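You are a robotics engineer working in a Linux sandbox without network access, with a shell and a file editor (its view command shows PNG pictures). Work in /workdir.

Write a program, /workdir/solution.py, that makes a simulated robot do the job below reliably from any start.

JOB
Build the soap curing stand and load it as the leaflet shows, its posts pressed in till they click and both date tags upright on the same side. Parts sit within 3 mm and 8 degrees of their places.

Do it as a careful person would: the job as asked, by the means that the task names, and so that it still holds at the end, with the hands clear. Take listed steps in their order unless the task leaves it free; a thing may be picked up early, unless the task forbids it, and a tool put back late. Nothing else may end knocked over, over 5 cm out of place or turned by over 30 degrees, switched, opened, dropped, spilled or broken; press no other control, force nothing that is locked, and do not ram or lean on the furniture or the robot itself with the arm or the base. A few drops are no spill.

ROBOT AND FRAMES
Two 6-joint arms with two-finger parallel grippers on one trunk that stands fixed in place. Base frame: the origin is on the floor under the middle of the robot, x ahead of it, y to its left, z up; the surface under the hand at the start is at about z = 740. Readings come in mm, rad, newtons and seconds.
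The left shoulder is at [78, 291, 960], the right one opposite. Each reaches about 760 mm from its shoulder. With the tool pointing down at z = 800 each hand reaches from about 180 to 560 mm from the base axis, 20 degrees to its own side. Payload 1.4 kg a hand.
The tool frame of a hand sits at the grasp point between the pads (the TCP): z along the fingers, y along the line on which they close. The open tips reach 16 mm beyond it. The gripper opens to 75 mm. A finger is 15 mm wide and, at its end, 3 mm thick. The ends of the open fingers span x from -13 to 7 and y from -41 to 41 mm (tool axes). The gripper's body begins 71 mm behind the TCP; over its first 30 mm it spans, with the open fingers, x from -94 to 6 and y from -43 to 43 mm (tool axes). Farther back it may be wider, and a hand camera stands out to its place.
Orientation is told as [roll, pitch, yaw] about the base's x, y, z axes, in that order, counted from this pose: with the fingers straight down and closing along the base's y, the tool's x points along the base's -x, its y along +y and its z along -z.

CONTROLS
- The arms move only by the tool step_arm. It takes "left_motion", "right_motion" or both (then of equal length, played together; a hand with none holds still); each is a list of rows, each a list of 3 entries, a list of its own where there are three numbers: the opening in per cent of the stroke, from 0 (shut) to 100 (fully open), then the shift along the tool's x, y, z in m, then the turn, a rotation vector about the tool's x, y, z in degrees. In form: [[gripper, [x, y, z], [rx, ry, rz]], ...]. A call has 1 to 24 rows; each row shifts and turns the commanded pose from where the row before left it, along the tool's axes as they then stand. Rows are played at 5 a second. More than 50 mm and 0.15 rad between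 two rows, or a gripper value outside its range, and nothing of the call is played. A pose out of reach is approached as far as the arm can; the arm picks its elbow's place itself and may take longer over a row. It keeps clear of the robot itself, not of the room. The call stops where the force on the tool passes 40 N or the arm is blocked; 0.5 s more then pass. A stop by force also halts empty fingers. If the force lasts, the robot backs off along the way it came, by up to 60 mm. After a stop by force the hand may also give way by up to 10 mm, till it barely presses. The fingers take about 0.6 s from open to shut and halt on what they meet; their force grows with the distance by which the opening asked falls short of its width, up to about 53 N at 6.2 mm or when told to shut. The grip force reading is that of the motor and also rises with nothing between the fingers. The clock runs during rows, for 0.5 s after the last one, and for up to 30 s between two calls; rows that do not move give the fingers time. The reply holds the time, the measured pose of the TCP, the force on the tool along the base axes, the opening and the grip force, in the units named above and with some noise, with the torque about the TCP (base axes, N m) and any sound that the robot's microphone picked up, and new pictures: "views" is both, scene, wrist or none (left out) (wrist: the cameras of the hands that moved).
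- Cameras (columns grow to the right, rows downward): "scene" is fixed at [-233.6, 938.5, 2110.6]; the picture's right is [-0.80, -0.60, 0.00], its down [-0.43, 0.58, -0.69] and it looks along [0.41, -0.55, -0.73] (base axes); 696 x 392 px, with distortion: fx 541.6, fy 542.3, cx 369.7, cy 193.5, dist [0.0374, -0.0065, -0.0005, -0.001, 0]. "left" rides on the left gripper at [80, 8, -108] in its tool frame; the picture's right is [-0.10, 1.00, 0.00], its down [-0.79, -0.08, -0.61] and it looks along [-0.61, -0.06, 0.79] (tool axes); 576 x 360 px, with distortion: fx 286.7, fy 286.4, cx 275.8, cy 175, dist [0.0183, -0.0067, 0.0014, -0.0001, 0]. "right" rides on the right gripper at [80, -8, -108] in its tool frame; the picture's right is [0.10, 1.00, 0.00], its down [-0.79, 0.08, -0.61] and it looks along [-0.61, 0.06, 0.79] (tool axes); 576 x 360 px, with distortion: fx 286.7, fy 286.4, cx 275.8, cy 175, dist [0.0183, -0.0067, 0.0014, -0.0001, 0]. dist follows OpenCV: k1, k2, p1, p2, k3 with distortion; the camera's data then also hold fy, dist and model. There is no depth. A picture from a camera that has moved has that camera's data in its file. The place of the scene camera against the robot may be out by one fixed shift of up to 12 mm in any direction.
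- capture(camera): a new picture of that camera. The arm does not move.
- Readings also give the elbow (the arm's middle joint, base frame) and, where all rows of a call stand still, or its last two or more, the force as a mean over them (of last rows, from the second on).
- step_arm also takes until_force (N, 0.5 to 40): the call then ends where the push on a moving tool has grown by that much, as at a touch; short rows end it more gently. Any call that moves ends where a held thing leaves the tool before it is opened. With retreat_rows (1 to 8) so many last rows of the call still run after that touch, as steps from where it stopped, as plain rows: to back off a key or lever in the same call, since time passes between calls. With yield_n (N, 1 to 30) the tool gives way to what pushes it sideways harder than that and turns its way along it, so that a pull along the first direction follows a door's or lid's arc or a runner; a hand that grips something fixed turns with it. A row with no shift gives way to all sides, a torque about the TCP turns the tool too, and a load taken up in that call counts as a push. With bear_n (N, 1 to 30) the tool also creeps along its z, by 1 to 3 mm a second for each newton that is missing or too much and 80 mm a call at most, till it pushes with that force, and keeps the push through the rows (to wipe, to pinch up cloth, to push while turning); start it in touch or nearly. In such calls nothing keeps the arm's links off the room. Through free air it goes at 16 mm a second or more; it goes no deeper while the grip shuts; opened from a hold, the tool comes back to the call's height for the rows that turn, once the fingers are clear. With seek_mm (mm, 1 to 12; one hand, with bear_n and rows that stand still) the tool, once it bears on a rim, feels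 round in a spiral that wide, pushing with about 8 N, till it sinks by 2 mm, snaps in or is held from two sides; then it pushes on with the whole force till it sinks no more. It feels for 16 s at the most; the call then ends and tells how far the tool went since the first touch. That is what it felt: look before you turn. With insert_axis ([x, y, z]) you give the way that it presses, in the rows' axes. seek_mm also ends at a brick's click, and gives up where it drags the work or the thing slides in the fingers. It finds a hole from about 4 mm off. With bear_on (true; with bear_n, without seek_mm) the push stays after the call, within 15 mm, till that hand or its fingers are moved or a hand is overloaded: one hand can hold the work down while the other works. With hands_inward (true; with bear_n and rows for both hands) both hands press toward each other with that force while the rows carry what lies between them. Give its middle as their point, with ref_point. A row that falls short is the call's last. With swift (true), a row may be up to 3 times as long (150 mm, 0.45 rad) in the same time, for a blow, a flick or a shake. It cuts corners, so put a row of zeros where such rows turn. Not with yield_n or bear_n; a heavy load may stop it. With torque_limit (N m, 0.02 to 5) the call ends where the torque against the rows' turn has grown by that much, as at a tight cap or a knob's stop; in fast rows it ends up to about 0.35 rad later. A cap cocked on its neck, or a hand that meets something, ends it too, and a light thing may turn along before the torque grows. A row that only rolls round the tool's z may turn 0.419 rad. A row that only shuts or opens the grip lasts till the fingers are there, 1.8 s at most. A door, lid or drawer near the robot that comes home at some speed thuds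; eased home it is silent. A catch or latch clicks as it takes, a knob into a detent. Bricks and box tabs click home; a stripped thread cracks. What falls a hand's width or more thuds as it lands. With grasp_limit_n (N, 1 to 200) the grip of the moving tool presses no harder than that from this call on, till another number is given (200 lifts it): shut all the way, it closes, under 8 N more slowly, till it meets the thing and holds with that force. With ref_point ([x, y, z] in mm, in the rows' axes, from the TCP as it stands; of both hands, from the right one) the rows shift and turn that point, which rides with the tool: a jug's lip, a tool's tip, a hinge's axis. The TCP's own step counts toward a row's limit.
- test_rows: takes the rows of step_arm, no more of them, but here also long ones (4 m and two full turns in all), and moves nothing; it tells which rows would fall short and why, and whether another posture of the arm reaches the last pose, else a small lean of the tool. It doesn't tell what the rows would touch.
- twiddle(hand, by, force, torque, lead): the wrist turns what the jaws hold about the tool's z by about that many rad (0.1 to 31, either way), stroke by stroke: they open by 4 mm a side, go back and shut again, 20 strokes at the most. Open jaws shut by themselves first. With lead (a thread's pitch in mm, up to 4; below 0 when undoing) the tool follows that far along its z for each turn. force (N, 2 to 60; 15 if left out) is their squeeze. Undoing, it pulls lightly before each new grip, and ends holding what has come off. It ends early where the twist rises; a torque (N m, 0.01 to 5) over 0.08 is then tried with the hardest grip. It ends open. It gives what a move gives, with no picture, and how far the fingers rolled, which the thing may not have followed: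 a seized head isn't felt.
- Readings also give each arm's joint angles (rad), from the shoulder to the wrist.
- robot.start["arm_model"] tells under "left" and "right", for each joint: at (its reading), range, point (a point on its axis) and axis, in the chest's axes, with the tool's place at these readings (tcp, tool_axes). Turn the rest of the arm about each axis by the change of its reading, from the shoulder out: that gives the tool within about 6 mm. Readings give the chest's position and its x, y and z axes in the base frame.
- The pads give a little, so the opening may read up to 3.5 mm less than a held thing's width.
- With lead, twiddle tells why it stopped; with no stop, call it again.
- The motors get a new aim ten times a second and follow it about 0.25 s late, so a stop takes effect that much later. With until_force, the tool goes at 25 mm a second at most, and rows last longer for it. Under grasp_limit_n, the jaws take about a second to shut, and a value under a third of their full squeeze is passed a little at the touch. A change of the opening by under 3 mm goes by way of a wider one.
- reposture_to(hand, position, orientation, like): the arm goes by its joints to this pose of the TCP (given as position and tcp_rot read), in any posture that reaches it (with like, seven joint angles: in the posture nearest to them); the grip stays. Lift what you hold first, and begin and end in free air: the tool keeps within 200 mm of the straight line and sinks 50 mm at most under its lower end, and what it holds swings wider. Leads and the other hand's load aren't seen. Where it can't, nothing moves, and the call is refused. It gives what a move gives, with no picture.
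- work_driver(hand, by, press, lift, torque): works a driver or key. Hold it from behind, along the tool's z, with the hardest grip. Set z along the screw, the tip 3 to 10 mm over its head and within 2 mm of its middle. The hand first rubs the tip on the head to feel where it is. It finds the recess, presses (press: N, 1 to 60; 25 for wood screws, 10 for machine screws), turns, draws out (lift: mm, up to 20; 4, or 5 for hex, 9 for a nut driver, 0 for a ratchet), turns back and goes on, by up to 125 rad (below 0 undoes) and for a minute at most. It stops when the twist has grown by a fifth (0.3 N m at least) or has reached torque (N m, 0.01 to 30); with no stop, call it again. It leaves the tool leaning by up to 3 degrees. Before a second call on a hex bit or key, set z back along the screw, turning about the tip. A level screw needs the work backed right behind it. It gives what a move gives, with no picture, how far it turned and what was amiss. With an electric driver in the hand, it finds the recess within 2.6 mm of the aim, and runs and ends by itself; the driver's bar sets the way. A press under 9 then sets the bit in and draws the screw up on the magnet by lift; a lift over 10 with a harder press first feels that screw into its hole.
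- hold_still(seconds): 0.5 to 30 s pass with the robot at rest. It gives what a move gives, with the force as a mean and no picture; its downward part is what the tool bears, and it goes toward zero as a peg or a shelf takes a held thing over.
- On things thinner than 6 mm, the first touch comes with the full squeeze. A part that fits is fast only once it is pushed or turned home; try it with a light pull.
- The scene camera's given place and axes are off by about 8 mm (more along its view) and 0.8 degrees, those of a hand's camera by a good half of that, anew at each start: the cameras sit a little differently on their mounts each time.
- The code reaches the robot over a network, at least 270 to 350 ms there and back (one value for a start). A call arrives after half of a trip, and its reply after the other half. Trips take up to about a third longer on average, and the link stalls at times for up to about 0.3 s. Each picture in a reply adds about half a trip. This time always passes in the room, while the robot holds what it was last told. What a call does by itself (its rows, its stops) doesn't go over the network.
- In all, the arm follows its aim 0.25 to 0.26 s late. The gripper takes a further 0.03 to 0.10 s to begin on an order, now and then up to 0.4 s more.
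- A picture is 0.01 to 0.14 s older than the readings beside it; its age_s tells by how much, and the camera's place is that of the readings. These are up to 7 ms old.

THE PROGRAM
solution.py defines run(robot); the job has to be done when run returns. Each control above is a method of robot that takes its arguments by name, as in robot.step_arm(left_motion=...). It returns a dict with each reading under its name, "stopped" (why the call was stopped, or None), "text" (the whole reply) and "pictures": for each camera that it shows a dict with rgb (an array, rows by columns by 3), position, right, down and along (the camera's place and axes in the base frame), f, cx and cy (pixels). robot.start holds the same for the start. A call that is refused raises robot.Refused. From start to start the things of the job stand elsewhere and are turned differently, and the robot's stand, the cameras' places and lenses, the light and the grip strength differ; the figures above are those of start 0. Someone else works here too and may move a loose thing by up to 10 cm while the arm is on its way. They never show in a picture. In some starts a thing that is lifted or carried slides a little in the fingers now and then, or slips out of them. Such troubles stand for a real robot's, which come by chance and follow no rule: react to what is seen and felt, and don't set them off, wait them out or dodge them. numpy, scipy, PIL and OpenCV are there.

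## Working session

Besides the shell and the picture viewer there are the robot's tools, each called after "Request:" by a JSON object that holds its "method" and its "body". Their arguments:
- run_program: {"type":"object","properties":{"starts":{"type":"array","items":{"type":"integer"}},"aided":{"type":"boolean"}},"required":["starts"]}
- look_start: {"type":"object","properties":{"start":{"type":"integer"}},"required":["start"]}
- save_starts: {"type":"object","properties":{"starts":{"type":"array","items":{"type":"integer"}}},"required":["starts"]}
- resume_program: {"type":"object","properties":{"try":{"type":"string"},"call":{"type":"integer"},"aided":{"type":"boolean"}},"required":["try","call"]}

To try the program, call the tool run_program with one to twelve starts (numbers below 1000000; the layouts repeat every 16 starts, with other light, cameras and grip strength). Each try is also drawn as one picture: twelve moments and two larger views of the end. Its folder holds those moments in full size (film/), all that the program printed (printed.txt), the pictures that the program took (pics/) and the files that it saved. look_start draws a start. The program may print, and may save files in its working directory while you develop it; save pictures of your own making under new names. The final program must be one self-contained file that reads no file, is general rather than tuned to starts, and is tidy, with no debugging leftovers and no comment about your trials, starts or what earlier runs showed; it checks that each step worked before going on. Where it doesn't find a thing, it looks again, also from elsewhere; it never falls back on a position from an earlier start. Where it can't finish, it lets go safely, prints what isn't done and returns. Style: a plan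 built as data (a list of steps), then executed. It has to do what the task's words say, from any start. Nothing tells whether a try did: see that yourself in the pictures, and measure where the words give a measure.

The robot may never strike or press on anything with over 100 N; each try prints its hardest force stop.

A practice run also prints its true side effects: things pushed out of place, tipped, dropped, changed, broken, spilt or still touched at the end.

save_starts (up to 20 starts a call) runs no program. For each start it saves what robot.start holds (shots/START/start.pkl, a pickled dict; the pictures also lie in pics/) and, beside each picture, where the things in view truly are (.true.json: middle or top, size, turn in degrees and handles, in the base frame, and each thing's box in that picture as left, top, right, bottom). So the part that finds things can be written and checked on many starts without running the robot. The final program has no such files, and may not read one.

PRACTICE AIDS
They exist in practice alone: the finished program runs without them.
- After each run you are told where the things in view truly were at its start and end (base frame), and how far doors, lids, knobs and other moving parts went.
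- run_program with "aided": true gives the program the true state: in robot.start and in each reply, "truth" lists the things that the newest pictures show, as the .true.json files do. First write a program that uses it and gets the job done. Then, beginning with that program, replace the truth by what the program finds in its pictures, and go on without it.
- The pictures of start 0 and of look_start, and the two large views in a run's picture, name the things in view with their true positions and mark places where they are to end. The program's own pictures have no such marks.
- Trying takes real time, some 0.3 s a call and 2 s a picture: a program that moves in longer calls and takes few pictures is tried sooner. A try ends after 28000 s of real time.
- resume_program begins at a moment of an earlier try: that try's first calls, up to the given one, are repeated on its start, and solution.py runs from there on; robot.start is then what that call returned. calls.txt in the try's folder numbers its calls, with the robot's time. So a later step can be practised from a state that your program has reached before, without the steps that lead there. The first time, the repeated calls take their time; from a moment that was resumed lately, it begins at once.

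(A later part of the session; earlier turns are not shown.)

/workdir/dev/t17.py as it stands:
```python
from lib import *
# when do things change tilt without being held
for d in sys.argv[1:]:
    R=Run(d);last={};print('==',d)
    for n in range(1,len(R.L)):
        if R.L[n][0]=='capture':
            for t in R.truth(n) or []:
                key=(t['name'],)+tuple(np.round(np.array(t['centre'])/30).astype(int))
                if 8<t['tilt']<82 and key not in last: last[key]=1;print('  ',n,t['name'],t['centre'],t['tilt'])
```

Request:
{"method": "run_program", "body": {"starts": [15,12,9,2,5,1], "aided": true}}

```text
start 15: the program ran to its end; ended at 759 s after 346 calls; force stops 0; side effects: none; picture: runs/014_start15/film.png
truly, at the start (base frame, mm): curing stand base middle [536.0, -222.0, 761.0], turned -90.0 degrees; upper deck middle [397.0, -243.0, 775.0], turned 82.0 degrees; fresh charcoal soap middle [702.0, -618.0, 765.0], turned -173.0 degrees; fresh clay soap middle [425.0, 62.0, 771.0], turned 94.0 degrees; fresh charcoal soap middle [438.0, -507.0, 771.0], turned 44.0 degrees; fresh clay soap middle [591.0, 204.0, 771.0], turned 179.0 degrees; fresh charcoal soap middle [559.0, 41.0, 771.0], turned 3.0 degrees; fresh clay soap middle [336.0, -671.0, 765.0], turned -86.0 degrees; fresh rose soap middle [640.0, 67.0, 765.0], turned 68.0 degrees; fresh honey soap middle [517.0, -501.0, 771.0], turned -28.0 degrees; fresh rose soap middle [466.0, 242.0, 751.0], turned -78.0 degrees; fresh honey soap middle [481.0, -593.0, 771.0], turned -150.0 degrees; fresh rose soap middle [436.0, 13.0, 771.0], turned -90.0 degrees; fresh honey soap middle [398.0, -594.0, 771.0], turned -136.0 degrees; blue date tag middle [348.0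, -572.0, 766.0], turned -90.0 degrees; orange date tag middle [348.0, -482.0, 766.0], turned -90.0 degrees
truly, at the end (base frame, mm): curing stand base middle [536.0, -222.0, 761.0], turned -90.0 degrees; upper deck middle [397.0, -243.0, 775.0], turned 82.0 degrees; fresh charcoal soap middle [702.0, -618.0, 765.0], turned -173.0 degrees; fresh clay soap middle [536.0, -258.0, 789.0], turned 90.0 degrees; fresh charcoal soap middle [536.0, -187.0, 789.0], turned 90.0 degrees; fresh clay soap middle [537.0, -144.0, 789.0], turned 90.0 degrees; fresh charcoal soap middle [537.0, -100.0, 789.0], turned -90.0 degrees; fresh clay soap middle [537.0, -344.0, 789.0], turned -90.0 degrees; fresh rose soap middle [640.0, 67.0, 765.0], turned 68.0 degrees; fresh honey soap middle [517.0, -501.0, 771.0], turned -28.0 degrees; fresh rose soap middle [466.0, 242.0, 751.0], turned -78.0 degrees; fresh honey soap middle [481.0, -593.0, 771.0], turned -150.0 degrees; fresh rose soap middle [436.0, 13.0, 771.0], turned -90.0 degrees; fresh honey soap middle [398.0, -594.0, 771.0], turned -136.0 degrees; blue date tag middle [348.0, -572.0, 766.0], turned -90.0 degrees; orange date tag middle [348.0, -482.0, 766.0], turned -90.0 degrees
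Trying again: the arm was stopped on its way
Trying again: the clay soap slipped out of the fingers
Trying again: the clay soap has moved too far in the fingers
Trying again: the clay soap slipped out of the fingers
Trying again: the charcoal soap is not where it was
Trying again: the charcoal soap is not where it was
Stopped: too many tries have failed
Not done: stand the lower soaps in the base; put the blue tag into the base; press the four posts in till they click; se
END calls 346 cpu 118 troubles 21 seated 5

start 12: the program ran to its end; ended at 606 s after 310 calls; force stops 0; side effects: none; picture: runs/014_start12/film.png
truly, at the start (base frame, mm): curing stand base middle [586.0, -172.0, 761.0], turned -90.0 degrees; upper deck middle [446.0, -172.0, 775.0], turned -90.0 degrees; fresh charcoal soap middle [477.0, -449.0, 771.0], turned 88.0 degrees; fresh clay soap middle [612.0, 54.0, 771.0], turned -82.0 degrees; fresh charcoal soap middle [595.0, -507.0, 771.0], turned -126.0 degrees; fresh clay soap middle [422.0, 333.0, 765.0], turned -26.0 degrees; fresh charcoal soap middle [498.0, 308.0, 765.0], turned 154.0 degrees; fresh clay soap middle [665.0, -439.0, 765.0], turned 174.0 degrees; fresh rose soap middle [457.0, 123.0, 771.0], turned -40.0 degrees; fresh honey soap middle [383.0, -622.0, 765.0], turned -105.0 degrees; fresh rose soap middle [544.0, 85.0, 771.0], turned -12.0 degrees; fresh honey soap middle [624.0, -639.0, 751.0], turned 100.0 degrees; fresh rose soap middle [568.0, 332.0, 765.0], turned -151.0 degrees; fresh honey soap middle [591.0, -407.0, 771.0], turned -90.0 degrees; blue date tag middle [398.0, -522.0, 766.0], turned -90.0 degrees; orange date tag middle [398.0, -432.0, 766.0], turned -90.0 degrees
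truly, at the end (base frame, mm): curing stand base middle [586.0, -172.0, 761.0], turned -90.0 degrees; upper deck middle [446.0, -172.0, 775.0], turned -90.0 degrees; fresh charcoal soap middle [587.0, -259.0, 791.0], turned 90.0 degrees; fresh clay soap middle [587.0, -292.0, 789.0], turned -89.0 degrees; fresh charcoal soap middle [587.0, -136.0, 789.0], turned -92.0 degrees; fresh clay soap middle [587.0, -93.0, 789.0], turned -90.0 degrees; fresh charcoal soap middle [586.0, -52.0, 789.0], turned 90.0 degrees; fresh clay soap middle [585.0, -218.0, 786.0], turned 90.0 degrees; fresh rose soap middle [457.0, 123.0, 771.0], turned -40.0 degrees; fresh honey soap middle [383.0, -622.0, 765.0], turned -105.0 degrees; fresh rose soap middle [544.0, 85.0, 771.0], turned -12.0 degrees; fresh honey soap middle [624.0, -639.0, 751.0], turned 100.0 degrees; fresh rose soap middle [568.0, 332.0, 765.0], turned -151.0 degrees; fresh honey soap middle [591.0, -407.0, 771.0], turned -90.0 degrees; blue date tag middle [549.0, -172.0, 784.0], turned -90.0 degrees; orange date tag middle [398.0, -432.0, 766.0], turned -90.0 degrees
Trying again: the clay soap is not where it was
Trying again: the clay soap was not gripped well
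Trying again: the charcoal soap can't be taken
Trying again: the charcoal soap can't be taken
Trying again: the charcoal soap can't be taken
Trying again: the charcoal soap can't be taken
Stopped: too many tries have failed
Not done: stand the lower soaps in the base; press the four posts in till they click; set the deck on the posts, its slo
END calls 310 cpu 71 troubles 16 seated 5

start 9: the program ran to its end; ended at 1152 s after 577 calls; force stops 0; side effects: cr post3 is still touched; picture: runs/014_start9/film.png
truly, at the start (base frame, mm): curing stand base middle [586.0, -72.0, 761.0], turned -90.0 degrees; upper deck middle [436.0, -94.0, 775.0], turned 95.0 degrees; fresh charcoal soap middle [503.0, -311.0, 771.0], turned -87.0 degrees; fresh clay soap middle [530.0, 352.0, 771.0], turned 7.0 degrees; fresh charcoal soap middle [400.0, -538.0, 751.0], turned -80.0 degrees; fresh clay soap middle [592.0, 152.0, 771.0], turned 86.0 degrees; fresh charcoal soap middle [668.0, 338.0, 769.0], turned -58.0 degrees; fresh clay soap middle [687.0, -484.0, 751.0], turned 9.0 degrees; fresh rose soap middle [434.0, 450.0, 765.0], turned -72.0 degrees; fresh honey soap middle [527.0, -370.0, 771.0], turned -120.0 degrees; fresh rose soap middle [603.0, 241.0, 771.0], turned -17.0 degrees; fresh honey soap middle [497.0, -511.0, 770.0], turned 28.0 degrees; fresh rose soap middle [482.0, 200.0, 771.0], turned 132.0 degrees; fresh honey soap middle [662.0, -370.0, 769.0], turned 107.0 degrees; blue date tag middle [398.0, -422.0, 766.0], turned -90.0 degrees; orange date tag middle [398.0, -332.0, 766.0], turned -90.0 degrees
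truly, at the end (base frame, mm): curing stand base middle [586.0, -72.0, 761.0], turned -90.0 degrees; upper deck middle [436.0, -94.0, 775.0], turned 95.0 degrees; fresh charcoal soap middle [587.0, -151.0, 789.0], turned -90.0 degrees; fresh clay soap middle [585.0, 7.0, 789.0], turned -90.0 degrees; fresh charcoal soap middle [588.0, -36.0, 789.0], turned -90.0 degrees; fresh clay soap middle [588.0, -186.0, 791.0], turned 90.0 degrees; fresh charcoal soap middle [588.0, 48.0, 789.0], turned -90.0 degrees; fresh clay soap middle [587.0, -108.0, 789.0], turned 92.0 degrees; fresh rose soap middle [434.0, 450.0, 765.0], turned -72.0 degrees; fresh honey soap middle [527.0, -370.0, 771.0], turned -120.0 degrees; fresh rose soap middle [603.0, 241.0, 771.0], turned -17.0 degrees; fresh honey soap middle [497.0, -512.0, 770.0], turned 28.0 degrees; fresh rose soap middle [482.0, 200.0, 771.0], turned 132.0 degrees; fresh honey soap middle [662.0, -370.0, 769.0], turned 107.0 degrees; blue date tag middle [551.0, -72.0, 784.0], turned -90.0 degrees; orange date tag middle [398.0, -332.0, 766.0], turned -90.0 degrees
Trying again: the clay soap has moved too far in the fingers
Trying again: the clay soap was not gripped well
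Trying again: the charcoal soap is not where it was
Trying again: the charcoal soap can't be taken
Trying again: the charcoal soap can't be taken
Trying again: the charcoal soap can't be taken
Stopped: too many tries have failed
Not done: stand the lower soaps in the base; press the four posts in till they click; set the deck on the posts, its slo
END calls 577 cpu 143 troubles 22 seated 9

start 2: the program ran to its end; ended at 1216 s after 589 calls; force stops 0; side effects: none; picture: runs/014_start2/film.png
truly, at the start (base frame, mm): curing stand base middle [536.0, -222.0, 761.0], turned -90.0 degrees; upper deck middle [396.0, -222.0, 775.0], turned -90.0 degrees; fresh charcoal soap middle [481.0, -523.0, 771.0], turned 3.0 degrees; fresh clay soap middle [641.0, 50.0, 751.0], turned 160.0 degrees; fresh charcoal soap middle [683.0, -514.0, 765.0], turned -9.0 degrees; fresh clay soap middle [320.0, -74.0, 771.0], turned -176.0 degrees; fresh charcoal soap middle [497.0, 140.0, 771.0], turned -147.0 degrees; fresh clay soap middle [628.0, -638.0, 751.0], turned -116.0 degrees; fresh rose soap middle [623.0, 177.0, 751.0], turned -70.0 degrees; fresh honey soap middle [324.0, -671.0, 769.0], turned 16.0 degrees; fresh rose soap middle [435.0, 14.0, 771.0], turned 149.0 degrees; fresh honey soap middle [477.0, -691.0, 765.0], turned -67.0 degrees; fresh rose soap middle [556.0, 278.0, 765.0], turned 120.0 degrees; fresh honey soap middle [483.0, -449.0, 771.0], turned 61.0 degrees; blue date tag middle [348.0, -572.0, 766.0], turned -90.0 degrees; orange date tag middle [348.0, -482.0, 766.0], turned -90.0 degrees
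truly, at the end (base frame, mm): curing stand base middle [538.0, -185.0, 761.0], turned -90.0 degrees; upper deck middle [396.0, -222.0, 775.0], turned -90.0 degrees; fresh charcoal soap middle [537.0, -150.0, 789.0], turned 90.0 degrees; fresh clay soap middle [552.0, -413.0, 771.0], turned 91.0 degrees; fresh charcoal soap middle [537.0, -254.0, 790.0], turned -90.0 degrees; fresh clay soap middle [537.0, -297.0, 786.0], turned 90.0 degrees; fresh charcoal soap middle [537.0, -66.0, 789.0], turned -90.0 degrees; fresh clay soap middle [537.0, -220.0, 789.0], turned -90.0 degrees; fresh rose soap middle [623.0, 177.0, 751.0], turned 14.0 degrees; fresh honey soap middle [324.0, -672.0, 769.0], turned 15.0 degrees; fresh rose soap middle [435.0, 14.0, 771.0], turned 150.0 degrees; fresh honey soap middle [477.0, -691.0, 765.0], turned -67.0 degrees; fresh rose soap middle [556.0, 278.0, 765.0], turned 120.0 degrees; fresh honey soap middle [483.0, -449.0, 771.0], turned 61.0 degrees; blue date tag middle [502.0, -186.0, 784.0], turned -90.0 degrees; orange date tag middle [348.0, -482.0, 766.0], turned -90.0 degrees
Trying again: the clay soap slipped out of the fingers
Trying again: a place is out of reach
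Trying again: the clay soap is not where it was
Trying again: the clay soap is not where it was
Trying again: the base is not where it was
Trying again: the base is not where it was
Stopped: too many tries have failed
Not done: stand the lower soaps in the base; press the four posts in till they click; set the deck on the posts, its slo
END calls 589 cpu 130 troubles 12 seated 9

start 5: the program ran to its end; ended at 845 s after 403 calls; force stops 0; side effects: none; picture: runs/014_start5/film.png
truly, at the start (base frame, mm): curing stand base middle [536.0, -122.0, 761.0], turned -90.0 degrees; upper deck middle [396.0, -122.0, 775.0], turned -90.0 degrees; fresh charcoal soap middle [418.0, -448.0, 771.0], turned 70.0 degrees; fresh clay soap middle [535.0, 167.0, 771.0], turned 97.0 degrees; fresh charcoal soap middle [436.0, -357.0, 771.0], turned -90.0 degrees; fresh clay soap middle [474.0, 300.0, 771.0], turned 85.0 degrees; fresh charcoal soap middle [415.0, 174.0, 771.0], turned -73.0 degrees; fresh clay soap middle [463.0, -532.0, 771.0], turned -64.0 degrees; fresh rose soap middle [493.0, 233.0, 771.0], turned 72.0 degrees; fresh honey soap middle [300.0, -526.0, 765.0], turned 174.0 degrees; fresh rose soap middle [434.0, 394.0, 765.0], turned 86.0 degrees; fresh honey soap middle [563.0, -441.0, 771.0], turned 97.0 degrees; fresh rose soap middle [630.0, 329.0, 751.0], turned 5.0 degrees; fresh honey soap middle [553.0, -524.0, 771.0], turned 62.0 degrees; blue date tag middle [348.0, -472.0, 766.0], turned -90.0 degrees; orange date tag middle [348.0, -382.0, 766.0], turned -90.0 degrees
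truly, at the end (base frame, mm): curing stand base middle [537.0, -122.0, 761.0], turned -90.0 degrees; upper deck middle [396.0, -122.0, 775.0], turned -90.0 degrees; fresh charcoal soap middle [538.0, -86.0, 789.0], turned 89.0 degrees; fresh clay soap middle [536.0, -157.0, 789.0], turned 90.0 degrees; fresh charcoal soap middle [485.0, -382.0, 781.0], turned -30.0 degrees; fresh clay soap middle [538.0, -44.0, 789.0], turned 90.0 degrees; fresh charcoal soap middle [536.0, -1.0, 789.0], turned -90.0 degrees; fresh clay soap middle [535.0, -252.0, 786.0], turned -90.0 degrees; fresh rose soap middle [493.0, 233.0, 771.0], turned 72.0 degrees; fresh honey soap middle [300.0, -526.0, 765.0], turned 174.0 degrees; fresh rose soap middle [434.0, 394.0, 765.0], turned 86.0 degrees; fresh honey soap middle [563.0, -441.0, 771.0], turned 97.0 degrees; fresh rose soap middle [630.0, 329.0, 751.0], turned 5.0 degrees; fresh honey soap middle [553.0, -524.0, 771.0], turned 62.0 degrees; blue date tag middle [499.0, -122.0, 784.0], turned -90.0 degrees; orange date tag middle [348.0, -382.0, 766.0], turned -90.0 degrees
Trying again: the clay soap was not gripped well
Trying again: the fingers met something at the clay soap
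Trying again: the base is not where it was
Trying again: the base is not where it was
Trying again: the base is not where it was
Trying again: the base is not where it was
Stopped: too many tries have failed
Not done: stand the lower soaps in the base; press the four posts in till they click; set the deck on the posts, its slo
END calls 403 cpu 94 troubles 9 seated 3

start 1: the program ran to its end; ended at 494 s after 252 calls; force stops 0; side effects: none; picture: runs/014_start1/film.png
truly, at the start (base frame, mm): curing stand base middle [586.0, -22.0, 761.0], turned -90.0 degrees; upper deck middle [446.0, -22.0, 775.0], turned -90.0 degrees; fresh charcoal soap middle [562.0, -520.0, 765.0], turned 25.0 degrees; fresh clay soap middle [568.0, 389.0, 771.0], turned -37.0 degrees; fresh charcoal soap middle [737.0, -332.0, 765.0], turned 165.0 degrees; fresh clay soap middle [537.0, 275.0, 771.0], turned -14.0 degrees; fresh charcoal soap middle [351.0, 231.0, 765.0], turned 1.0 degrees; fresh clay soap middle [621.0, -434.0, 771.0], turned 0.0 degrees; fresh rose soap middle [614.0, 304.0, 771.0], turned -98.0 degrees; fresh honey soap middle [544.0, -393.0, 771.0], turned 152.0 degrees; fresh rose soap middle [465.0, 470.0, 765.0], turned -64.0 degrees; fresh honey soap middle [433.0, -431.0, 771.0], turned -76.0 degrees; fresh rose soap middle [455.0, 217.0, 771.0], turned -23.0 degrees; fresh honey soap middle [613.0, -253.0, 771.0], turned -161.0 degrees; blue date tag middle [398.0, -372.0, 766.0], turned -90.0 degrees; orange date tag middle [398.0, -282.0, 766.0], turned -90.0 degrees
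truly, at the end (base frame, mm): curing stand base middle [586.0, -22.0, 761.0], turned -90.0 degrees; upper deck middle [446.0, -22.0, 775.0], turned -90.0 degrees; fresh charcoal soap middle [587.0, 24.0, 787.0], turned 90.0 degrees; fresh clay soap middle [586.0, 60.0, 790.0], turned -90.0 degrees; fresh charcoal soap middle [585.0, -99.0, 789.0], turned -90.0 degrees; fresh clay soap middle [587.0, -58.0, 789.0], turned -88.0 degrees; fresh charcoal soap middle [587.0, 99.0, 789.0], turned -90.0 degrees; fresh clay soap middle [586.0, -143.0, 789.0], turned 90.0 degrees; fresh rose soap middle [614.0, 304.0, 771.0], turned -98.0 degrees; fresh honey soap middle [544.0, -393.0, 771.0], turned 152.0 degrees; fresh rose soap middle [465.0, 470.0, 765.0], turned -64.0 degrees; fresh honey soap middle [433.0, -431.0, 771.0], turned -76.0 degrees; fresh honey soap middle [613.0, -253.0, 771.0], turned -161.0 degrees; blue date tag middle [550.0, -22.0, 784.0], turned -91.0 degrees; orange date tag middle [398.0, -282.0, 766.0], turned -90.0 degrees
Trying again: the charcoal soap can't be taken
Trying again: the charcoal soap can't be taken
Trying again: the charcoal soap can't be taken
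Trying again: the charcoal soap can't be taken
Trying again: the charcoal soap can't be taken
Trying again: the charcoal soap can't be taken
Stopped: too many tries have failed
Not done: stand the lower soaps in the base; press the four posts in till they click; set the deck on the posts, its slo
END calls 252 cpu 58 troubles 16 seated 6
```

```bash
cd /workdir; for s in 1 12; do grep -A34 "MOVE blue tag" runs/014_start$s/log.txt | cut -c1-175 | grep -v "picture" | head -34; echo; done; cd dev; sed -i '/for n in range(1,len(R.L)):$/{x;s/^/x/;/xx/{x;Q};x}' t17.py; timeout 200 python t17.py 014_start1 014_start12 014_start5 014_start9 014_start2
```

```text
MOVE blue tag [ 395.2 -373.6  767.2] right w40 lean 37>37 askew 0 cost 2.3 SEAT [548.4 -22.8 784. ]
   #163 t315/546/26 r n14  [ 374.8 -374.2  836.5] F [ 2.  -0.2 -0.6] w 61.7 0.1  
  confirm blue tag [ 0.1 -0.2 -0.5 -0.4 -0.3  1.3] share 0.58 n62
   #165 t319/551/26 r n12 until=18 [ 391.1 -372.9  779.9] F [-1.8  0.2  1.3] w 61.7 0.1  
   #166 t321/554/26 r n1 grasp=25 [ 392.4 -372.3  780.3] F [-0.1  1.1  0.8] w 39.4 21.2  
   #167 t323/558/26 r n4  [ 393.1 -372.3  805.3] F [-0.4  0.  -2. ] w 39.4 21.1  
   #168 t329/568/26 r n24  [543.3 -23.8 826.3] F [-3.  -2.8  0. ] w 39.4 20.8  
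  load [ 0.2 -0.3  0.   0.   0.5 -0.1] share 0.76 n62 rel [-1.9 -0.1 28.1  0.1  0.7 -0. ]
  tray [ 1.9 -2.2 -0.6 -0.1 -0.1 -0.2] 
   #170 t331/573/27 r n3  [546.8 -25.1 812.7] F [-3.6 -1.9  0.5] w 39.4 21.2  
   #171 t332/575/27 r n1  [547.2 -25.5 811.1] F [ 5.3  3.3 -0.9] w 39.4 21.0  
   #172 t333/579/27 r n3  [545.5 -26.2 804.6] F [-0.7  0.2  1.4] w 39.4 21.6  
  sunk to 7 [-1.2 -0.5  7.1 -0.  -0.   0.4]
   #173 t335/582/27 r n2  [545.6 -26.1 800. ] F [-2.  -0.2  1.6] w 39.4 20.7  
  sunk to 2 [-1.1 -0.3  2.5 -0.  -0.1  0.4]
   #174 t336/586/27 r n2  [545.5 -26.  797.6] F [-3.2  0.1  6.5] w 39.4 21.0  
  sunk to -3 [-1.2 -0.2  0.2 -0.  -0.1  0.4]
  load [ 0.5  0.1 -0.6  0.1 -0.5  0. ] share 0.69 n37 rel [-0.9 -0.4 -0.5  0.1 -0.5  0.5]
  tray [ 1.9 -2.4 -1.3 -0.2 -0.1 -0.2] 
  HOME blue tag 0.3 
   #176 t338/592/27 r n1 grasp=5 [547.2 -26.  796.7] F [-5.6 -3.2  4.9] w 39.8 7.6  
   #177 t340/598/27 r n1  [547.2 -24.8 799.3] F [2.9 2.6 1.8] w 44.8 0.1  
   #178 t342/603/27 r n5 grasp=25 [538.2 -25.2 825.9] F [ 2.7  0.8 -1.1] w 43.7 0.1  
  tray [ 0.6  0.6  0.2 -0.1 -0.  -0.1] 
   #180 t345/606/27 r n6  [468.4 -24.6 938.5] F [ 1.4  0.3 -0.9] w 7.6 0.2  
   #182 t348/612/27 r n11  [505.5 -93.8 938.8] F [2.8 0.5 0. ] w 0.0 0.0  
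  MISLAY charcoal soap [584.7  13.1 789. ]
  STOCK [('base', 0), ('deck', 2), ('honey ', 1), ('clay s', 'S'), ('clay s', 'S'), ('clay s', 'S'), ('charco', 'S'), ('charco', 'S'), ('charco', 'L'), ('blue t', 'S')]
   #184 t352/618/27 r n13  [457.8  41.5 910.6] F [2.1 1.2 1. ] w 0.0 0.1  

MOVE blue tag [ 395.3 -524.6  766.7] right w40 lean 18>18 askew 0 cost 2.1 SEAT [ 548.1 -172.1  784. ]
   #198 t374/630/28 r n14  [ 381.  -525.4  840.2] F [ 1.7 -0.9  0.1] w 61.8 0.1  
  confirm blue tag [1.  1.1 1.2 0.  0.4 0.5] share 0.60 n62
   #200 t378/636/28 r n12 until=18 [ 397.7 -523.   785.3] F [ 0.3 -0.6  0.3] w 61.8 0.1  
   #201 t380/639/28 r n1 grasp=25 [ 398.7 -524.1  784.5] F [-1.4  1.4  2. ] w 39.4 24.1  
   #202 t381/642/28 r n4  [ 398.4 -523.1  808.5] F [-0.7 -0.6 -2.3] w 39.4 24.3  
   #203 t387/651/28 r n23  [ 549.7 -171.   831.1] F [1.1 0.4 0.7] w 39.4 24.3  
  load [-0.7  0.2  1.1 -0.   0.8 -0.1] share 0.81 n62 rel [-0.2  1.3 29.3  0.2  0.7  0. ]
  tray [ 1.4 -1.5  0.8  0.2 -0.3 -0.1] 
   #205 t389/656/28 r n3  [ 550.2 -174.   815.9] F [0.  0.2 0.4] w 39.4 24.2  
   #206 t390/658/28 r n1  [ 550.9 -173.6  816.2] F [-2.2 -0.1 -0.4] w 39.4 24.1  
   #207 t391/661/28 r n3  [ 551.4 -173.9  811.5] F [0.4 0.  2.1] w 39.4 24.3  
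  sunk to 7 [ 0.5 -0.3  9.8 -0.1 -0.1 -0.1]
  load [ 0.3  0.   0.  -0.  -0.4  0. ] share 0.74 n47 rel [ 0.9 -0.1  9.6 -0.1 -0.5 -0. ]
  tray [ 1.6 -0.9  0.8  0.2 -0.4  0. ] 
  PECK blue tag 10.0 
   #209 t394/667/28 r n3  [ 550.9 -174.4  815.3] F [-0.1  0.6 -2.1] w 39.4 24.4  
  sunk to 16 [ 0.1 -1.3 13.8 -0.2 -0.4 -0.2]
   #210 t395/669/28 r n1  [ 551.  -173.2  817.5] F [ 1.6  0.  -2. ] w 39.4 24.1  
   #211 t396/671/28 r n3  [ 550.9 -173.2  813.5] F [ 0.8 -0.1  1.5] w 39.4 24.8  
  sunk to 7 [ 0.1 -0.  12.  -0.1 -0.4  0.1]
  load [-0.1  0.   0.   0.   0.2 -0.1] share 0.79 n62 rel [ 0.3 -0.3 11.9 -0.  -0.2  0.1]
  tray [ 1.4 -0.3  1.   0.3 -0.5  0.1] 
  PECK blue tag 11.9 
   #213 t398/676/28 r n3  [ 550.7 -173.2  817.8] F [-0.6 -0.5 -1.6] w 39.4 24.0  
  sunk to 16 [-0.1 -0.5 16.1 -0.1  0.1  0.2]
   #214 t399/677/28 r n1  [ 552.5 -172.9  820.2] F [-1.8 -0.4 -0.3] w 39.4 23.7  
   #215 t400/678/28 r n1  [ 549.3 -174.1  818. ] F [ 4.7  2.3 -0.4] w 39.4 24.1  
   #216 t401/680/28 r n1  [ 549.8 -173.1  819. ] F [ 4.   0.5 -0.7] w 39.4 24.2  
   #217 t402/681/28 r n1  [ 551.6 -172.8  820.3] F [-2.3 -0.3  0.1] w 39.4 24.0  
   #218 t404/684/28 r n4  [ 551.  -172.3  811.9] F [0.1 0.4 1.1] w 39.4 23.6  

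== 014_start1
   179 fresh charcoal soap [587.0, 24.0, 787.0] 51
== 014_start12
   230 fresh clay soap [587.0, -218.0, 789.0] 41
   257 fresh charcoal soap [587.0, -259.0, 791.0] 25
== 014_start5
   193 fresh clay soap [537.0, -168.0, 787.0] 51
   213 fresh charcoal soap [535.0, -211.0, 790.0] 36
   254 fresh clay soap [453.0, -106.0, 912.0] 39
   256 fresh clay soap [482.0, -185.0, 919.0] 40
   258 fresh clay soap [423.0, -166.0, 887.0] 55
   260 fresh clay soap [503.0, -114.0, 917.0] 41
   262 fresh clay soap [507.0, -201.0, 887.0] 54
   264 fresh clay soap [478.0, -54.0, 891.0] 55
   291 fresh charcoal soap [537.0, -199.0, 816.0] 19
   291 fresh clay soap [536.0, -251.0, 791.0] 25
   342 fresh charcoal soap [530.0, -241.0, 882.0] 9
   346 fresh charcoal soap [449.0, -90.0, 890.0] 19
   348 fresh charcoal soap [468.0, -171.0, 909.0] 16
   352 fresh charcoal soap [432.0, -68.0, 910.0] 16
   354 fresh charcoal soap [421.0, -154.0, 907.0] 16
   358 fresh charcoal soap [363.0, -128.0, 941.0] 30
   360 fresh charcoal soap [404.0, -214.0, 921.0] 16
   382 fresh charcoal soap [450.0, -91.0, 923.0] 14
   384 fresh charcoal soap [468.0, -170.0, 948.0] 9
   391 fresh charcoal soap [483.0, -379.0, 814.0] 54
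== 014_start9
   3 fresh honey soap [497.0, -511.0, 770.0] 9
   106 fresh clay soap [538.0, -307.0, 794.0] 71
   109 fresh clay soap [537.0, -300.0, 807.0] 80
   514 fresh clay soap [588.0, -186.0, 791.0] 22
== 014_start2
   262 fresh charcoal soap [542.0, -175.0, 788.0] 49
   396 fresh clay soap [541.0, -333.0, 788.0] 48
   467 fresh charcoal soap [540.0, -290.0, 790.0] 32
   489 fresh charcoal soap [541.0, -267.0, 790.0] 37
   491 fresh charcoal soap [537.0, -254.0, 790.0] 38
   491 fresh clay soap [537.0, -297.0, 786.0] 64
```

```bash
cd /workdir; ls; wc -l src/*.py dev/*.py; cat mk.sh; ls runs | tail -20
```

```text
dev
k0.py
mk.sh
pics
runs
shots
solution.py
src
start0
tr.py
v
    93 src/10_geometry.py
   204 src/20_arm.py
   124 src/25_shapes.py
   220 src/30_picture.py
   167 src/40_trays.py
   179 src/45_search.py
   100 src/50_room.py
   272 src/60_planner.py
   270 src/70_scene.py
   360 src/80_job.py
    43 src/90_plan.py
    24 dev/a1.py
     6 dev/a2.py
    22 dev/a3.py
    21 dev/a4.py
     9 dev/a5.py
    20 dev/a6.py
    18 dev/a7.py
    23 dev/cam.py
    18 dev/e1.py
    21 dev/e2.py
    30 dev/e3.py
    63 dev/e4.py
    26 dev/e5.py
     7 dev/ed.py
    35 dev/edge.py
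    26 dev/head.py
    16 dev/kc.py
    53 dev/kin.py
    81 dev/lib.py
    15 dev/m1.py
    17 dev/m2.py
    72 dev/m3.py
    16 dev/m4.py
    75 dev/m5.py
    12 dev/m6.py
    19 dev/m7.py
    56 dev/reg.py
   102 dev/reg2.py
    18 dev/restore.py
    16 dev/sheet.py
     8 dev/show.py
    34 dev/spy.py
     3 dev/t1.py
    16 dev/t10.py
    11 dev/t11.py
     6 dev/t12.py
    42 dev/t13.py
    18 dev/t14.py
    19 dev/t15.py
     6 dev/t16.py
     9 dev/t17.py
    13 dev/t18.py
    12 dev/t19.py
    13 dev/t2.py
     7 dev/t20.py
     4 dev/t21.py
     8 dev/t22.py
    14 dev/t23.py
    19 dev/t24.py
    20 dev/t25.py
     7 dev/t26.py
    14 dev/t27.py
    12 dev/t28.py
    34 dev/t3.py
    21 dev/t4.py
    21 dev/t5.py
    12 dev/t6.py
    13 dev/t7.py
    10 dev/t8.py
    41 dev/t9.py
    50 dev/trace.py
    18 dev/x_ring.py
    14 dev/zoom.py
  3518 total
cd /workdir; cat src/*.py dev/spy.py dev/trace.py > solution.py; python -m pyflakes solution.py 2>/dev/null | head; python -c "import solution"
007_start9
008_start0
008_start10
008_start7
009_start0
009_start1
009_start11
009_start3
009_start5
009_start7
010_start0
011_start0
012_start5
013_start5
014_start1
014_start12
014_start15
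014_start2
014_start5
014_start9
```

```bash
cd /workdir; cat src/10_geometry.py src/20_arm.py src/25_shapes.py
```

```text
"""Builds the soap curing stand and loads it as the leaflet shows.

Lengths are in mm and poses are 4 x 4 matrices in the robot's base frame. Everything is
found with the two hand cameras. The job itself is the list PLAN at the end of the file.
"""
import functools
import itertools
from collections import namedtuple

import cv2
import numpy as np


class Trouble(Exception):
    """Something did not work as it should."""


class Dropped(Trouble):
    """A held thing has left the fingers."""

    def __init__(self, thing):
        super().__init__(f"the {thing.name} slipped out of the fingers")
        self.thing = thing


# ------------------------------------------------------------------------------ geometry

X, Y, Z = np.eye(3)
inverse = np.linalg.inv


def norm(vectors):
    return np.linalg.norm(vectors, axis=-1)


def unit(vectors):
    return vectors / (norm(vectors)[..., None] + 1e-12)


def shift(position):
    pose = np.eye(4)
    pose[:3, 3] = position
    return pose


def twist(step):
    """The pose of a step given as three shifts and a rotation vector in rad."""
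    pose = shift(step[:3])
    pose[:3, :3] = cv2.Rodrigues(np.array(step[3:], float))[0]
    return pose


def turn(axis, degrees):
    return twist(np.r_[0, 0, 0, axis * np.radians(degrees)])


def difference(start, end):
    """The step that leads from one pose to another, in the axes of the first."""
    step = inverse(start) @ end
    return np.r_[step[:3, 3], cv2.Rodrigues(step[:3, :3].copy())[0].ravel()]


def apart(first, second):
    """Distance and angle in degrees between two poses."""
    step = difference(first, second)
    return norm(step[:3]), np.degrees(norm(step[3:]))


def carry(pose, points):
    """Points given in a frame, in the frame that its pose is given in."""
    return points @ pose[:3, :3].T + pose[:3, 3]


def heading(vector):
    return np.degrees(np.arctan2(vector[1], vector[0]))


def level(position, yaw):
    return shift(position) @ turn(Z, yaw)


def hand_pose(position, yaw=0, lean=0, roll=0):
    """Fingers down, turned by yaw; a positive lean points them away from the camera."""
    return level(position, yaw) @ turn(X, roll) @ turn(Y, 180 - lean)


def straight(start, end, pace, least=0):
    """Poses on the straight way to end, at most pace mm apart."""
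    step = difference(start, end)
    count = int(max(norm(step[:3]) / pace, norm(step[3:]) * 300 / pace, least)) + 1
    return [start @ twist(step * (k + 1) / count) for k in range(count)]


# ---------------------------------------------------------------------------------- arms

UPPER_ARM, FOREARM, FOREARM_BEND = 264.0, np.hypot(60, 245), np.arctan2(60, 245)
WRIST_LINK = 74.0
WRIST_TO_TCP = np.array([44.0, 0.0, 166.3])
JOINT_LOW = np.array([-2.58, -1.535, 0.035, -1.535, 0.035, -2.059])
JOINT_HIGH = np.array([3.01, 2.059, 3.05, 1.535, 3.106, 2.059])
STROKE = 75.0
# The joints give with the posture, but only slowly: by about so many rad in a row.
GIVE_PACE = 0.012


def spin(axis, angle):
    """Rotation matrices about a coordinate axis (0, 1, 2) for an array of angles."""
    matrix = np.zeros(np.shape(angle) + (3, 3))
    first, second = (axis + 1) % 3, (axis + 2) % 3
    matrix[..., axis, axis] = 1
    matrix[..., first, first] = matrix[..., second, second] = np.cos(angle)
    matrix[..., second, first] = np.sin(angle)
    matrix[..., first, second] = -np.sin(angle)
    return matrix


class Chain:
    """The kinematics of one arm as drawn. All methods take arrays of joints or poses."""

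    def __init__(self, side):
        self.side = side
        self.shoulder = np.array([60.0, 300.0 * side, 960.0])
        self.flange = np.array([[1, 0, 0], [0, 0, -side], [0, side, 0]], float)

    def links(self, joints):
        """Elbow, end of the forearm and wrist."""
        azimuth = -self.side * joints[..., :1]
        pitch = np.cumsum(joints[..., 1:4], axis=-1) - [0, FOREARM_BEND, 0]
        lengths = np.array([UPPER_ARM, FOREARM, WRIST_LINK])
        out = 20 + np.cumsum(lengths * np.sin(pitch), axis=-1)
        up = np.cumsum(lengths * np.cos(pitch), axis=-1)
        return self.shoulder + np.stack([out * np.cos(azimuth), out * np.sin(azimuth), up], -1)

    def forward(self, joints):
        rotation = (spin(2, -self.side * joints[..., 0]) @ spin(1, joints[..., 1:4].sum(-1))
                    @ spin(0, -self.side * joints[..., 4]) @ spin(1, joints[..., 5]) @ self.flange)
        pose = np.zeros(joints.shape[:-1] + (4, 4))
        pose[..., :3, :3] = rotation
        pose[..., :3, 3] = self.links(joints)[..., 2, :] + rotation @ WRIST_TO_TCP
        pose[..., 3, 3] = 1
        return pose

    def solve(self, pose):
        """The joints for a pose, and by how many mm the arm could stretch farther."""
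        rotation = pose[..., :3, :3]
        wrist = pose[..., :3, 3] - rotation @ WRIST_TO_TCP - self.shoulder
        azimuth = np.arctan2(wrist[..., 1], wrist[..., 0])
        local = spin(2, -azimuth) @ rotation
        pitch = np.arctan2(local[..., 0, 2], local[..., 2, 2]) % (2 * np.pi)
        out = norm(wrist[..., :2]) - 20 - WRIST_LINK * np.sin(pitch)
        up = wrist[..., 2] - WRIST_LINK * np.cos(pitch)
        span = np.hypot(out, up)
        bend = np.arccos(np.clip((span ** 2 - UPPER_ARM ** 2 - FOREARM ** 2)
                                 / (2 * UPPER_ARM * FOREARM), -1, 1))
        upper = np.arctan2(out, up) - np.arctan2(FOREARM * np.sin(bend),
                                                 UPPER_ARM + FOREARM * np.cos(bend))
        elbow = bend + FOREARM_BEND
        local = spin(1, -pitch) @ local
        swing = np.arctan2(local[..., 2, 2], -self.side * local[..., 1, 2])
        local = spin(0, self.side * swing) @ local @ self.flange.T
        joints = np.stack([-self.side * azimuth, upper, elbow, pitch - upper - elbow, swing,
                           np.arctan2(local[..., 0, 2], local[..., 0, 0])], -1)
        return joints, UPPER_ARM + FOREARM - span


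def sag(joints):
    """How far the arm's own weight bends its joints, against a middling posture."""
    pitch = np.cumsum(joints[..., 1:4], axis=-1) - [0, FOREARM_BEND, 0]
    lever = np.sin(pitch)
    hand = (1.0 + 0.8 * np.sin(joints[..., 4])) * lever[..., 2]
    bent = np.zeros_like(joints)
    bent[..., 1] = 0.03 * (8.7 * lever[..., 0] + 5.2 * lever[..., 1] + hand - 10)
    bent[..., 2] = 0.2 * (5.2 * lever[..., 1] + hand - 5.5)
    bent[..., 3] = 0.35 * (hand - 0.7)
    return np.radians(bent)


class Arm:
    """One arm. Poses are true ones: the errors of its readings are taken out here.

    error holds the offsets of the six joints, the shift of the shoulder and the step by
    which the camera sits off its mount.
    """

    def __init__(self, robot, name, side):
        self.robot, self.name, self.side = robot, name, side
        self.chain = Chain(side)
        self.error = np.zeros(15)
        self.note(robot.start)
        self.mount = inverse(self.read) @ camera_pose(robot.start["pictures"][name])
        self.fingertip = None
        self.opening, self.aimed = self.width, self.joints
        self.load, self.hold, self.span = None, None, 0.0
        self.heard = ""

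    def note(self, reply):
        roll, pitch, yaw = np.degrees(reply[self.name + "_tcp_rot"])
        self.read = (shift(reply[self.name + "_position"]) @ turn(Z, yaw) @ turn(Y, pitch)
                     @ turn(X, roll) @ turn(Y, 180))
        self.joints = self.chain.solve(self.read)[0]
        self.width = reply[self.name + "_gripper_width"]

    def true(self, joints, error=None):
        error = self.error if error is None else error
        return shift(error[6:9]) @ self.chain.forward(joints + error[:6] + sag(joints))

    def true_joints(self, joints):
        return self.chain.solve(self.true(joints))[0]

    @property
    def pose(self):
        return self.true(self.joints)

    @property
    def aim(self):
        """The pose that the last move was meant to reach."""
        return self.true(self.aimed)

    @property
    def eye(self):
        """The camera's pose in the tool frame."""
        return self.mount @ twist(self.error[9:])

    def solve(self, pose):
        """The joint readings for true poses, and the room left (below 0: out of reach)."""
        joints, stretch = self.chain.solve(shift(-self.error[6:9]) @ pose)
        joints = joints - self.error[:6]
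        joints = joints - sag(joints)
        limits = np.minimum(joints - JOINT_LOW, JOINT_HIGH - joints).min(-1)
        elbow = np.maximum(joints[..., 2] - FOREARM_BEND, 0)
        stretch = np.minimum(stretch, (UPPER_ARM + FOREARM) * (1 - np.cos(elbow / 2)))
        return joints, np.minimum(stretch - 4, 150 * (limits - 0.04))

    def send(self, steps, **options):
        """Plays steps of the tool. Returns whether the robot stopped them."""
        grip = float(np.clip(100 * self.opening / STROKE, 0, 100))
        rows = [[grip, (step[:3] / 1000).tolist(), np.degrees(step[3:]).tolist()] for step in steps]
        for first in range(0, len(rows), 24):
            reply = self.robot.step_arm(**{self.name + "_motion": rows[first:first + 24]}, **options)
            self.note(reply)
            self.heard += str(reply.get("heard") or "")
            if self.load and self.width < self.span / 2:
                thing, self.load, self.aimed = self.load, None, self.joints
                thing.pose = self.pose @ self.hold
                raise Dropped(thing)
            if reply["stopped"]:
                self.aimed = self.joints
                return True
        return False

    def play(self, way, onward=False, **options):
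        """Moves through a list of joint readings. Returns whether the move was stopped.

        A move starts where the arm has got to, which takes out its droop. An onward move
        starts from the last aim instead, so that pushes on something do not pile up.
        """
        poses = [self.chain.forward(self.aimed) if onward else self.read]
        corners = np.vstack([self.aimed if onward else self.joints, way])
        for joints, give in zip(way, np.diff(self.true_joints(corners) - corners, axis=0)):
            poses += straight(poses[-1], self.chain.forward(joints), 43, abs(give).max() / GIVE_PACE)
        self.aimed = way[-1]
        return self.send([difference(*pair) for pair in zip(poses, poses[1:])], **options)

    def slide(self, pose, pace=20, onward=False, **options):
        """Moves to a pose in a straight line, by pace mm a row."""
        joints, room = self.solve(np.array(straight(self.aim if onward else self.pose, pose, pace)))
        if room[-1] < -9:
            raise Trouble("a place is out of reach")
        return self.play(joints, onward, **options)

    def settle(self, pose, point, tolerance):
        """Moves to a pose till a point of the tool frame is in its place, seen from above.

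        Returns False if something keeps the tool from getting down there.
        """
        for _ in range(4):
            self.slide(pose, pace=5)
            astray = carry(self.pose, point) - carry(pose, point)
            if astray[2] > 4 or norm(astray[:2]) < tolerance:
                break
            pose = shift(max(astray[2] - 1, 0) * Z) @ pose
        return astray[2] <= 4

    def look(self):
        return Picture(self.robot.capture(camera=self.name)["pictures"][self.name], self)

    def grip(self, opening, squeeze=None):
        self.opening = opening
        self.send([np.zeros(6)], **({} if squeeze is None else {"grasp_limit_n": squeeze}))

    def let_go(self, opening):
        """Eases the grip before it opens, or the fingers would spring against what is beside them."""
        self.load = None
        self.grip(0, 5)
        self.grip(opening)


# -------------------------------------------------------------------------------- shapes
# An edge sample is a row of a point, the normals of its two faces and a kind.

OUTLINE, RIM = 0, 1
Shape = namedtuple("Shape", "edges boxes rounding")
TABLE_Z, MAT_Z = 740.0, 746.0
POCKETS_Y = (121.1, 78.6, 36.05, -36.05, -78.6, -121.1)
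HOLES = {"back left": (34, 162.1), "back right": (34, -162.1),
         "front left": (-34, 162.1), "front right": (-34, -162.1)}
SLOT_X, POCKET_DEPTH, SLOT_DEPTH = -36.1, 12.0, 12.0
TRAY_TOP = {"base": 30.0, "deck": 20.0}
PLATE_TOP = {"base": 18.0, "deck": 8.0}
SOAP_HALF, TAG_HALF = np.array([35.0, 11.0, 25.0]), np.array([1.5, 20.0, 20.0])
POST_BODY, POST_PEG = 82.0, 12.0
CORNERS = np.array(list(itertools.product((-1, 1), repeat=3)))


def edge(start, end, face, other, kind, spacing, least=1):
    start, end = np.array(start, float), np.array(end, float)
    length = norm(end - start)
    count = max(least, int(length / spacing))
    margin = min(1.0 / length, 0.5)
    along = margin + (np.arange(count) + 0.5) / count * (1 - 2 * margin)
    return np.c_[start + (end - start) * along[:, None], np.tile(np.r_[face, other, kind], (count, 1))]


def box_edges(centre, half, spacing):
    found = []
    for k, a, b in itertools.product(range(3), (-1, 1), (-1, 1)):
        along, face, other = np.eye(3)[k], a * np.eye(3)[k - 1], b * np.eye(3)[k - 2]
        middle = centre + (face + other) * half
        found.append(edge(middle - along * half, middle + along * half, face, other, OUTLINE, spacing,
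                          least=12 * bool(along @ half > 9) or 1))
    return np.vstack(found)


def recess_edges(centre, half, spacing):
    return np.vstack([edge(centre + (out - along) * half, centre + (out + along) * half, Z, -out, RIM, spacing)
                      for out, along in ((X, Y), (-X, Y), (Y, X), (-Y, X))])


def spokes(count):
    angle = np.arange(count) * 2 * np.pi / count
    return np.c_[np.cos(angle), np.sin(angle), np.zeros(count)]


def tray_shape(name):
    plate, top = PLATE_TOP[name], TRAY_TOP[name]
    boxes = [(plate / 2 * Z, np.array([50, 178, plate / 2])), (top / 2 * Z, np.array([46, 141, top / 2]))]
    edges = [box_edges(centre, half, 8) for centre, half in boxes]
    edges += [recess_edges(np.array([0, y, top]), np.array([36.3, 12.3, 0]), 5.5) for y in POCKETS_Y]
    edges.append(recess_edges(np.array([SLOT_X, 0, top]), np.array([2.1, 21, 0]), 4))
    for x, y in HOLES.values():
        out = spokes(20)
        edges.append(np.c_[[x, y, plate] + out * (6.0 if name == "deck" else 5.4),
                           np.tile(Z, (20, 1)), -out, np.full(20, RIM)])
    if name == "deck":
        boxes.append((39 * Z, np.array([25.0, 5.0, 19.0])))
    return Shape(np.vstack(edges), boxes, 0.0)


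def block_shape(half, rounding, spacing):
    return Shape(box_edges(np.zeros(3), half - rounding, spacing), [(np.zeros(3), half)], rounding)


def post_shape():
    """A post about its middle: chamfered peg below, pointed peg above."""
    end = POST_BODY / 2
    parts = [[(0, -end - POST_PEG), (3.6, -end - POST_PEG), (5, -end - POST_PEG + 2), (5, -end)],
             [(0, -end), (9, -end), (9, end), (0, end)],
             [(5, end), (5, end + 7), (2.8, end + POST_PEG), (0, end + POST_PEG)]]
    edges = []
    for part, out in itertools.product(parts, spokes(16)):
        sides = [carry(turn(Z, half), out) for half in (-11.25, 11.25)]
        before = None
        for (r0, z0), (r1, z1) in zip(part, part[1:]):
            face, *facets = (unit(radial * (z1 - z0) - Z * (r1 - r0)) for radial in [out] + sides)
            if z1 > z0:
                edges.append(edge(out * r0 + Z * z0, out * r1 + Z * z1, *facets, OUTLINE, 4 if r0 > 8 else 1.6))
            if before is not None:
                edges.append(np.r_[out * r0 + Z * z0, before, face, OUTLINE][None])
            before = face
    boxes = [(np.zeros(3), np.array([7.0, 8.5, end])), (np.zeros(3), np.array([2.0, 2.5, end + POST_PEG]))]
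    return Shape(np.vstack(edges), boxes, 0.0)


SHAPES = {"base": tray_shape("base"), "deck": tray_shape("deck"), "post": post_shape(),
          "soap": block_shape(SOAP_HALF, 1.2, 4.5), "tag": block_shape(TAG_HALF, 0.3, 2.5)}


def finger_points(opening):
    """Points on the outlines of both fingers, in the tool frame."""
    points = []
    for z, thickness in ((16, 2.5), (6, 3.5), (-4, 5), (-15, 6.7), (-27, 12), (-40, 18), (-53, 24), (-71, 24)):
        far = -7 - (16 - z)
        for x in np.linspace(7.5, far, 2 + int((16 - z) / 17)):
            points += [(x, side * (opening / 2 + out), z) for side in (-1, 1) for out in (0, thickness)]
    return np.array(points)


class Thing:
    """A part of the job: its kind (a key of SHAPES), colour and last known pose."""

    def __init__(self, kind, colour, pose):
        self.kind, self.colour, self.pose = kind, colour, pose
        self.shape = SHAPES[kind]
        self.seat, self.failures = None, []

    @property
    def position(self):
        return self.pose[:3, 3]

    @property
    def name(self):
        return f"{self.colour} {self.kind}" if self.kind in ("soap", "tag") else self.kind

    def covers(self, points, margin):
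        """Which points lie above or below the thing, or within a margin of it."""
        corners = np.vstack([centre + half * CORNERS for centre, half in self.shape.boxes])
        middle, size, yaw = cv2.minAreaRect(carry(self.pose, corners)[:, :2].astype(np.float32))
        local = (points[..., :2] - middle) @ turn(Z, yaw)[:2, :2]
        return np.all(abs(local) < np.array(size) / 2 + margin, -1)
```

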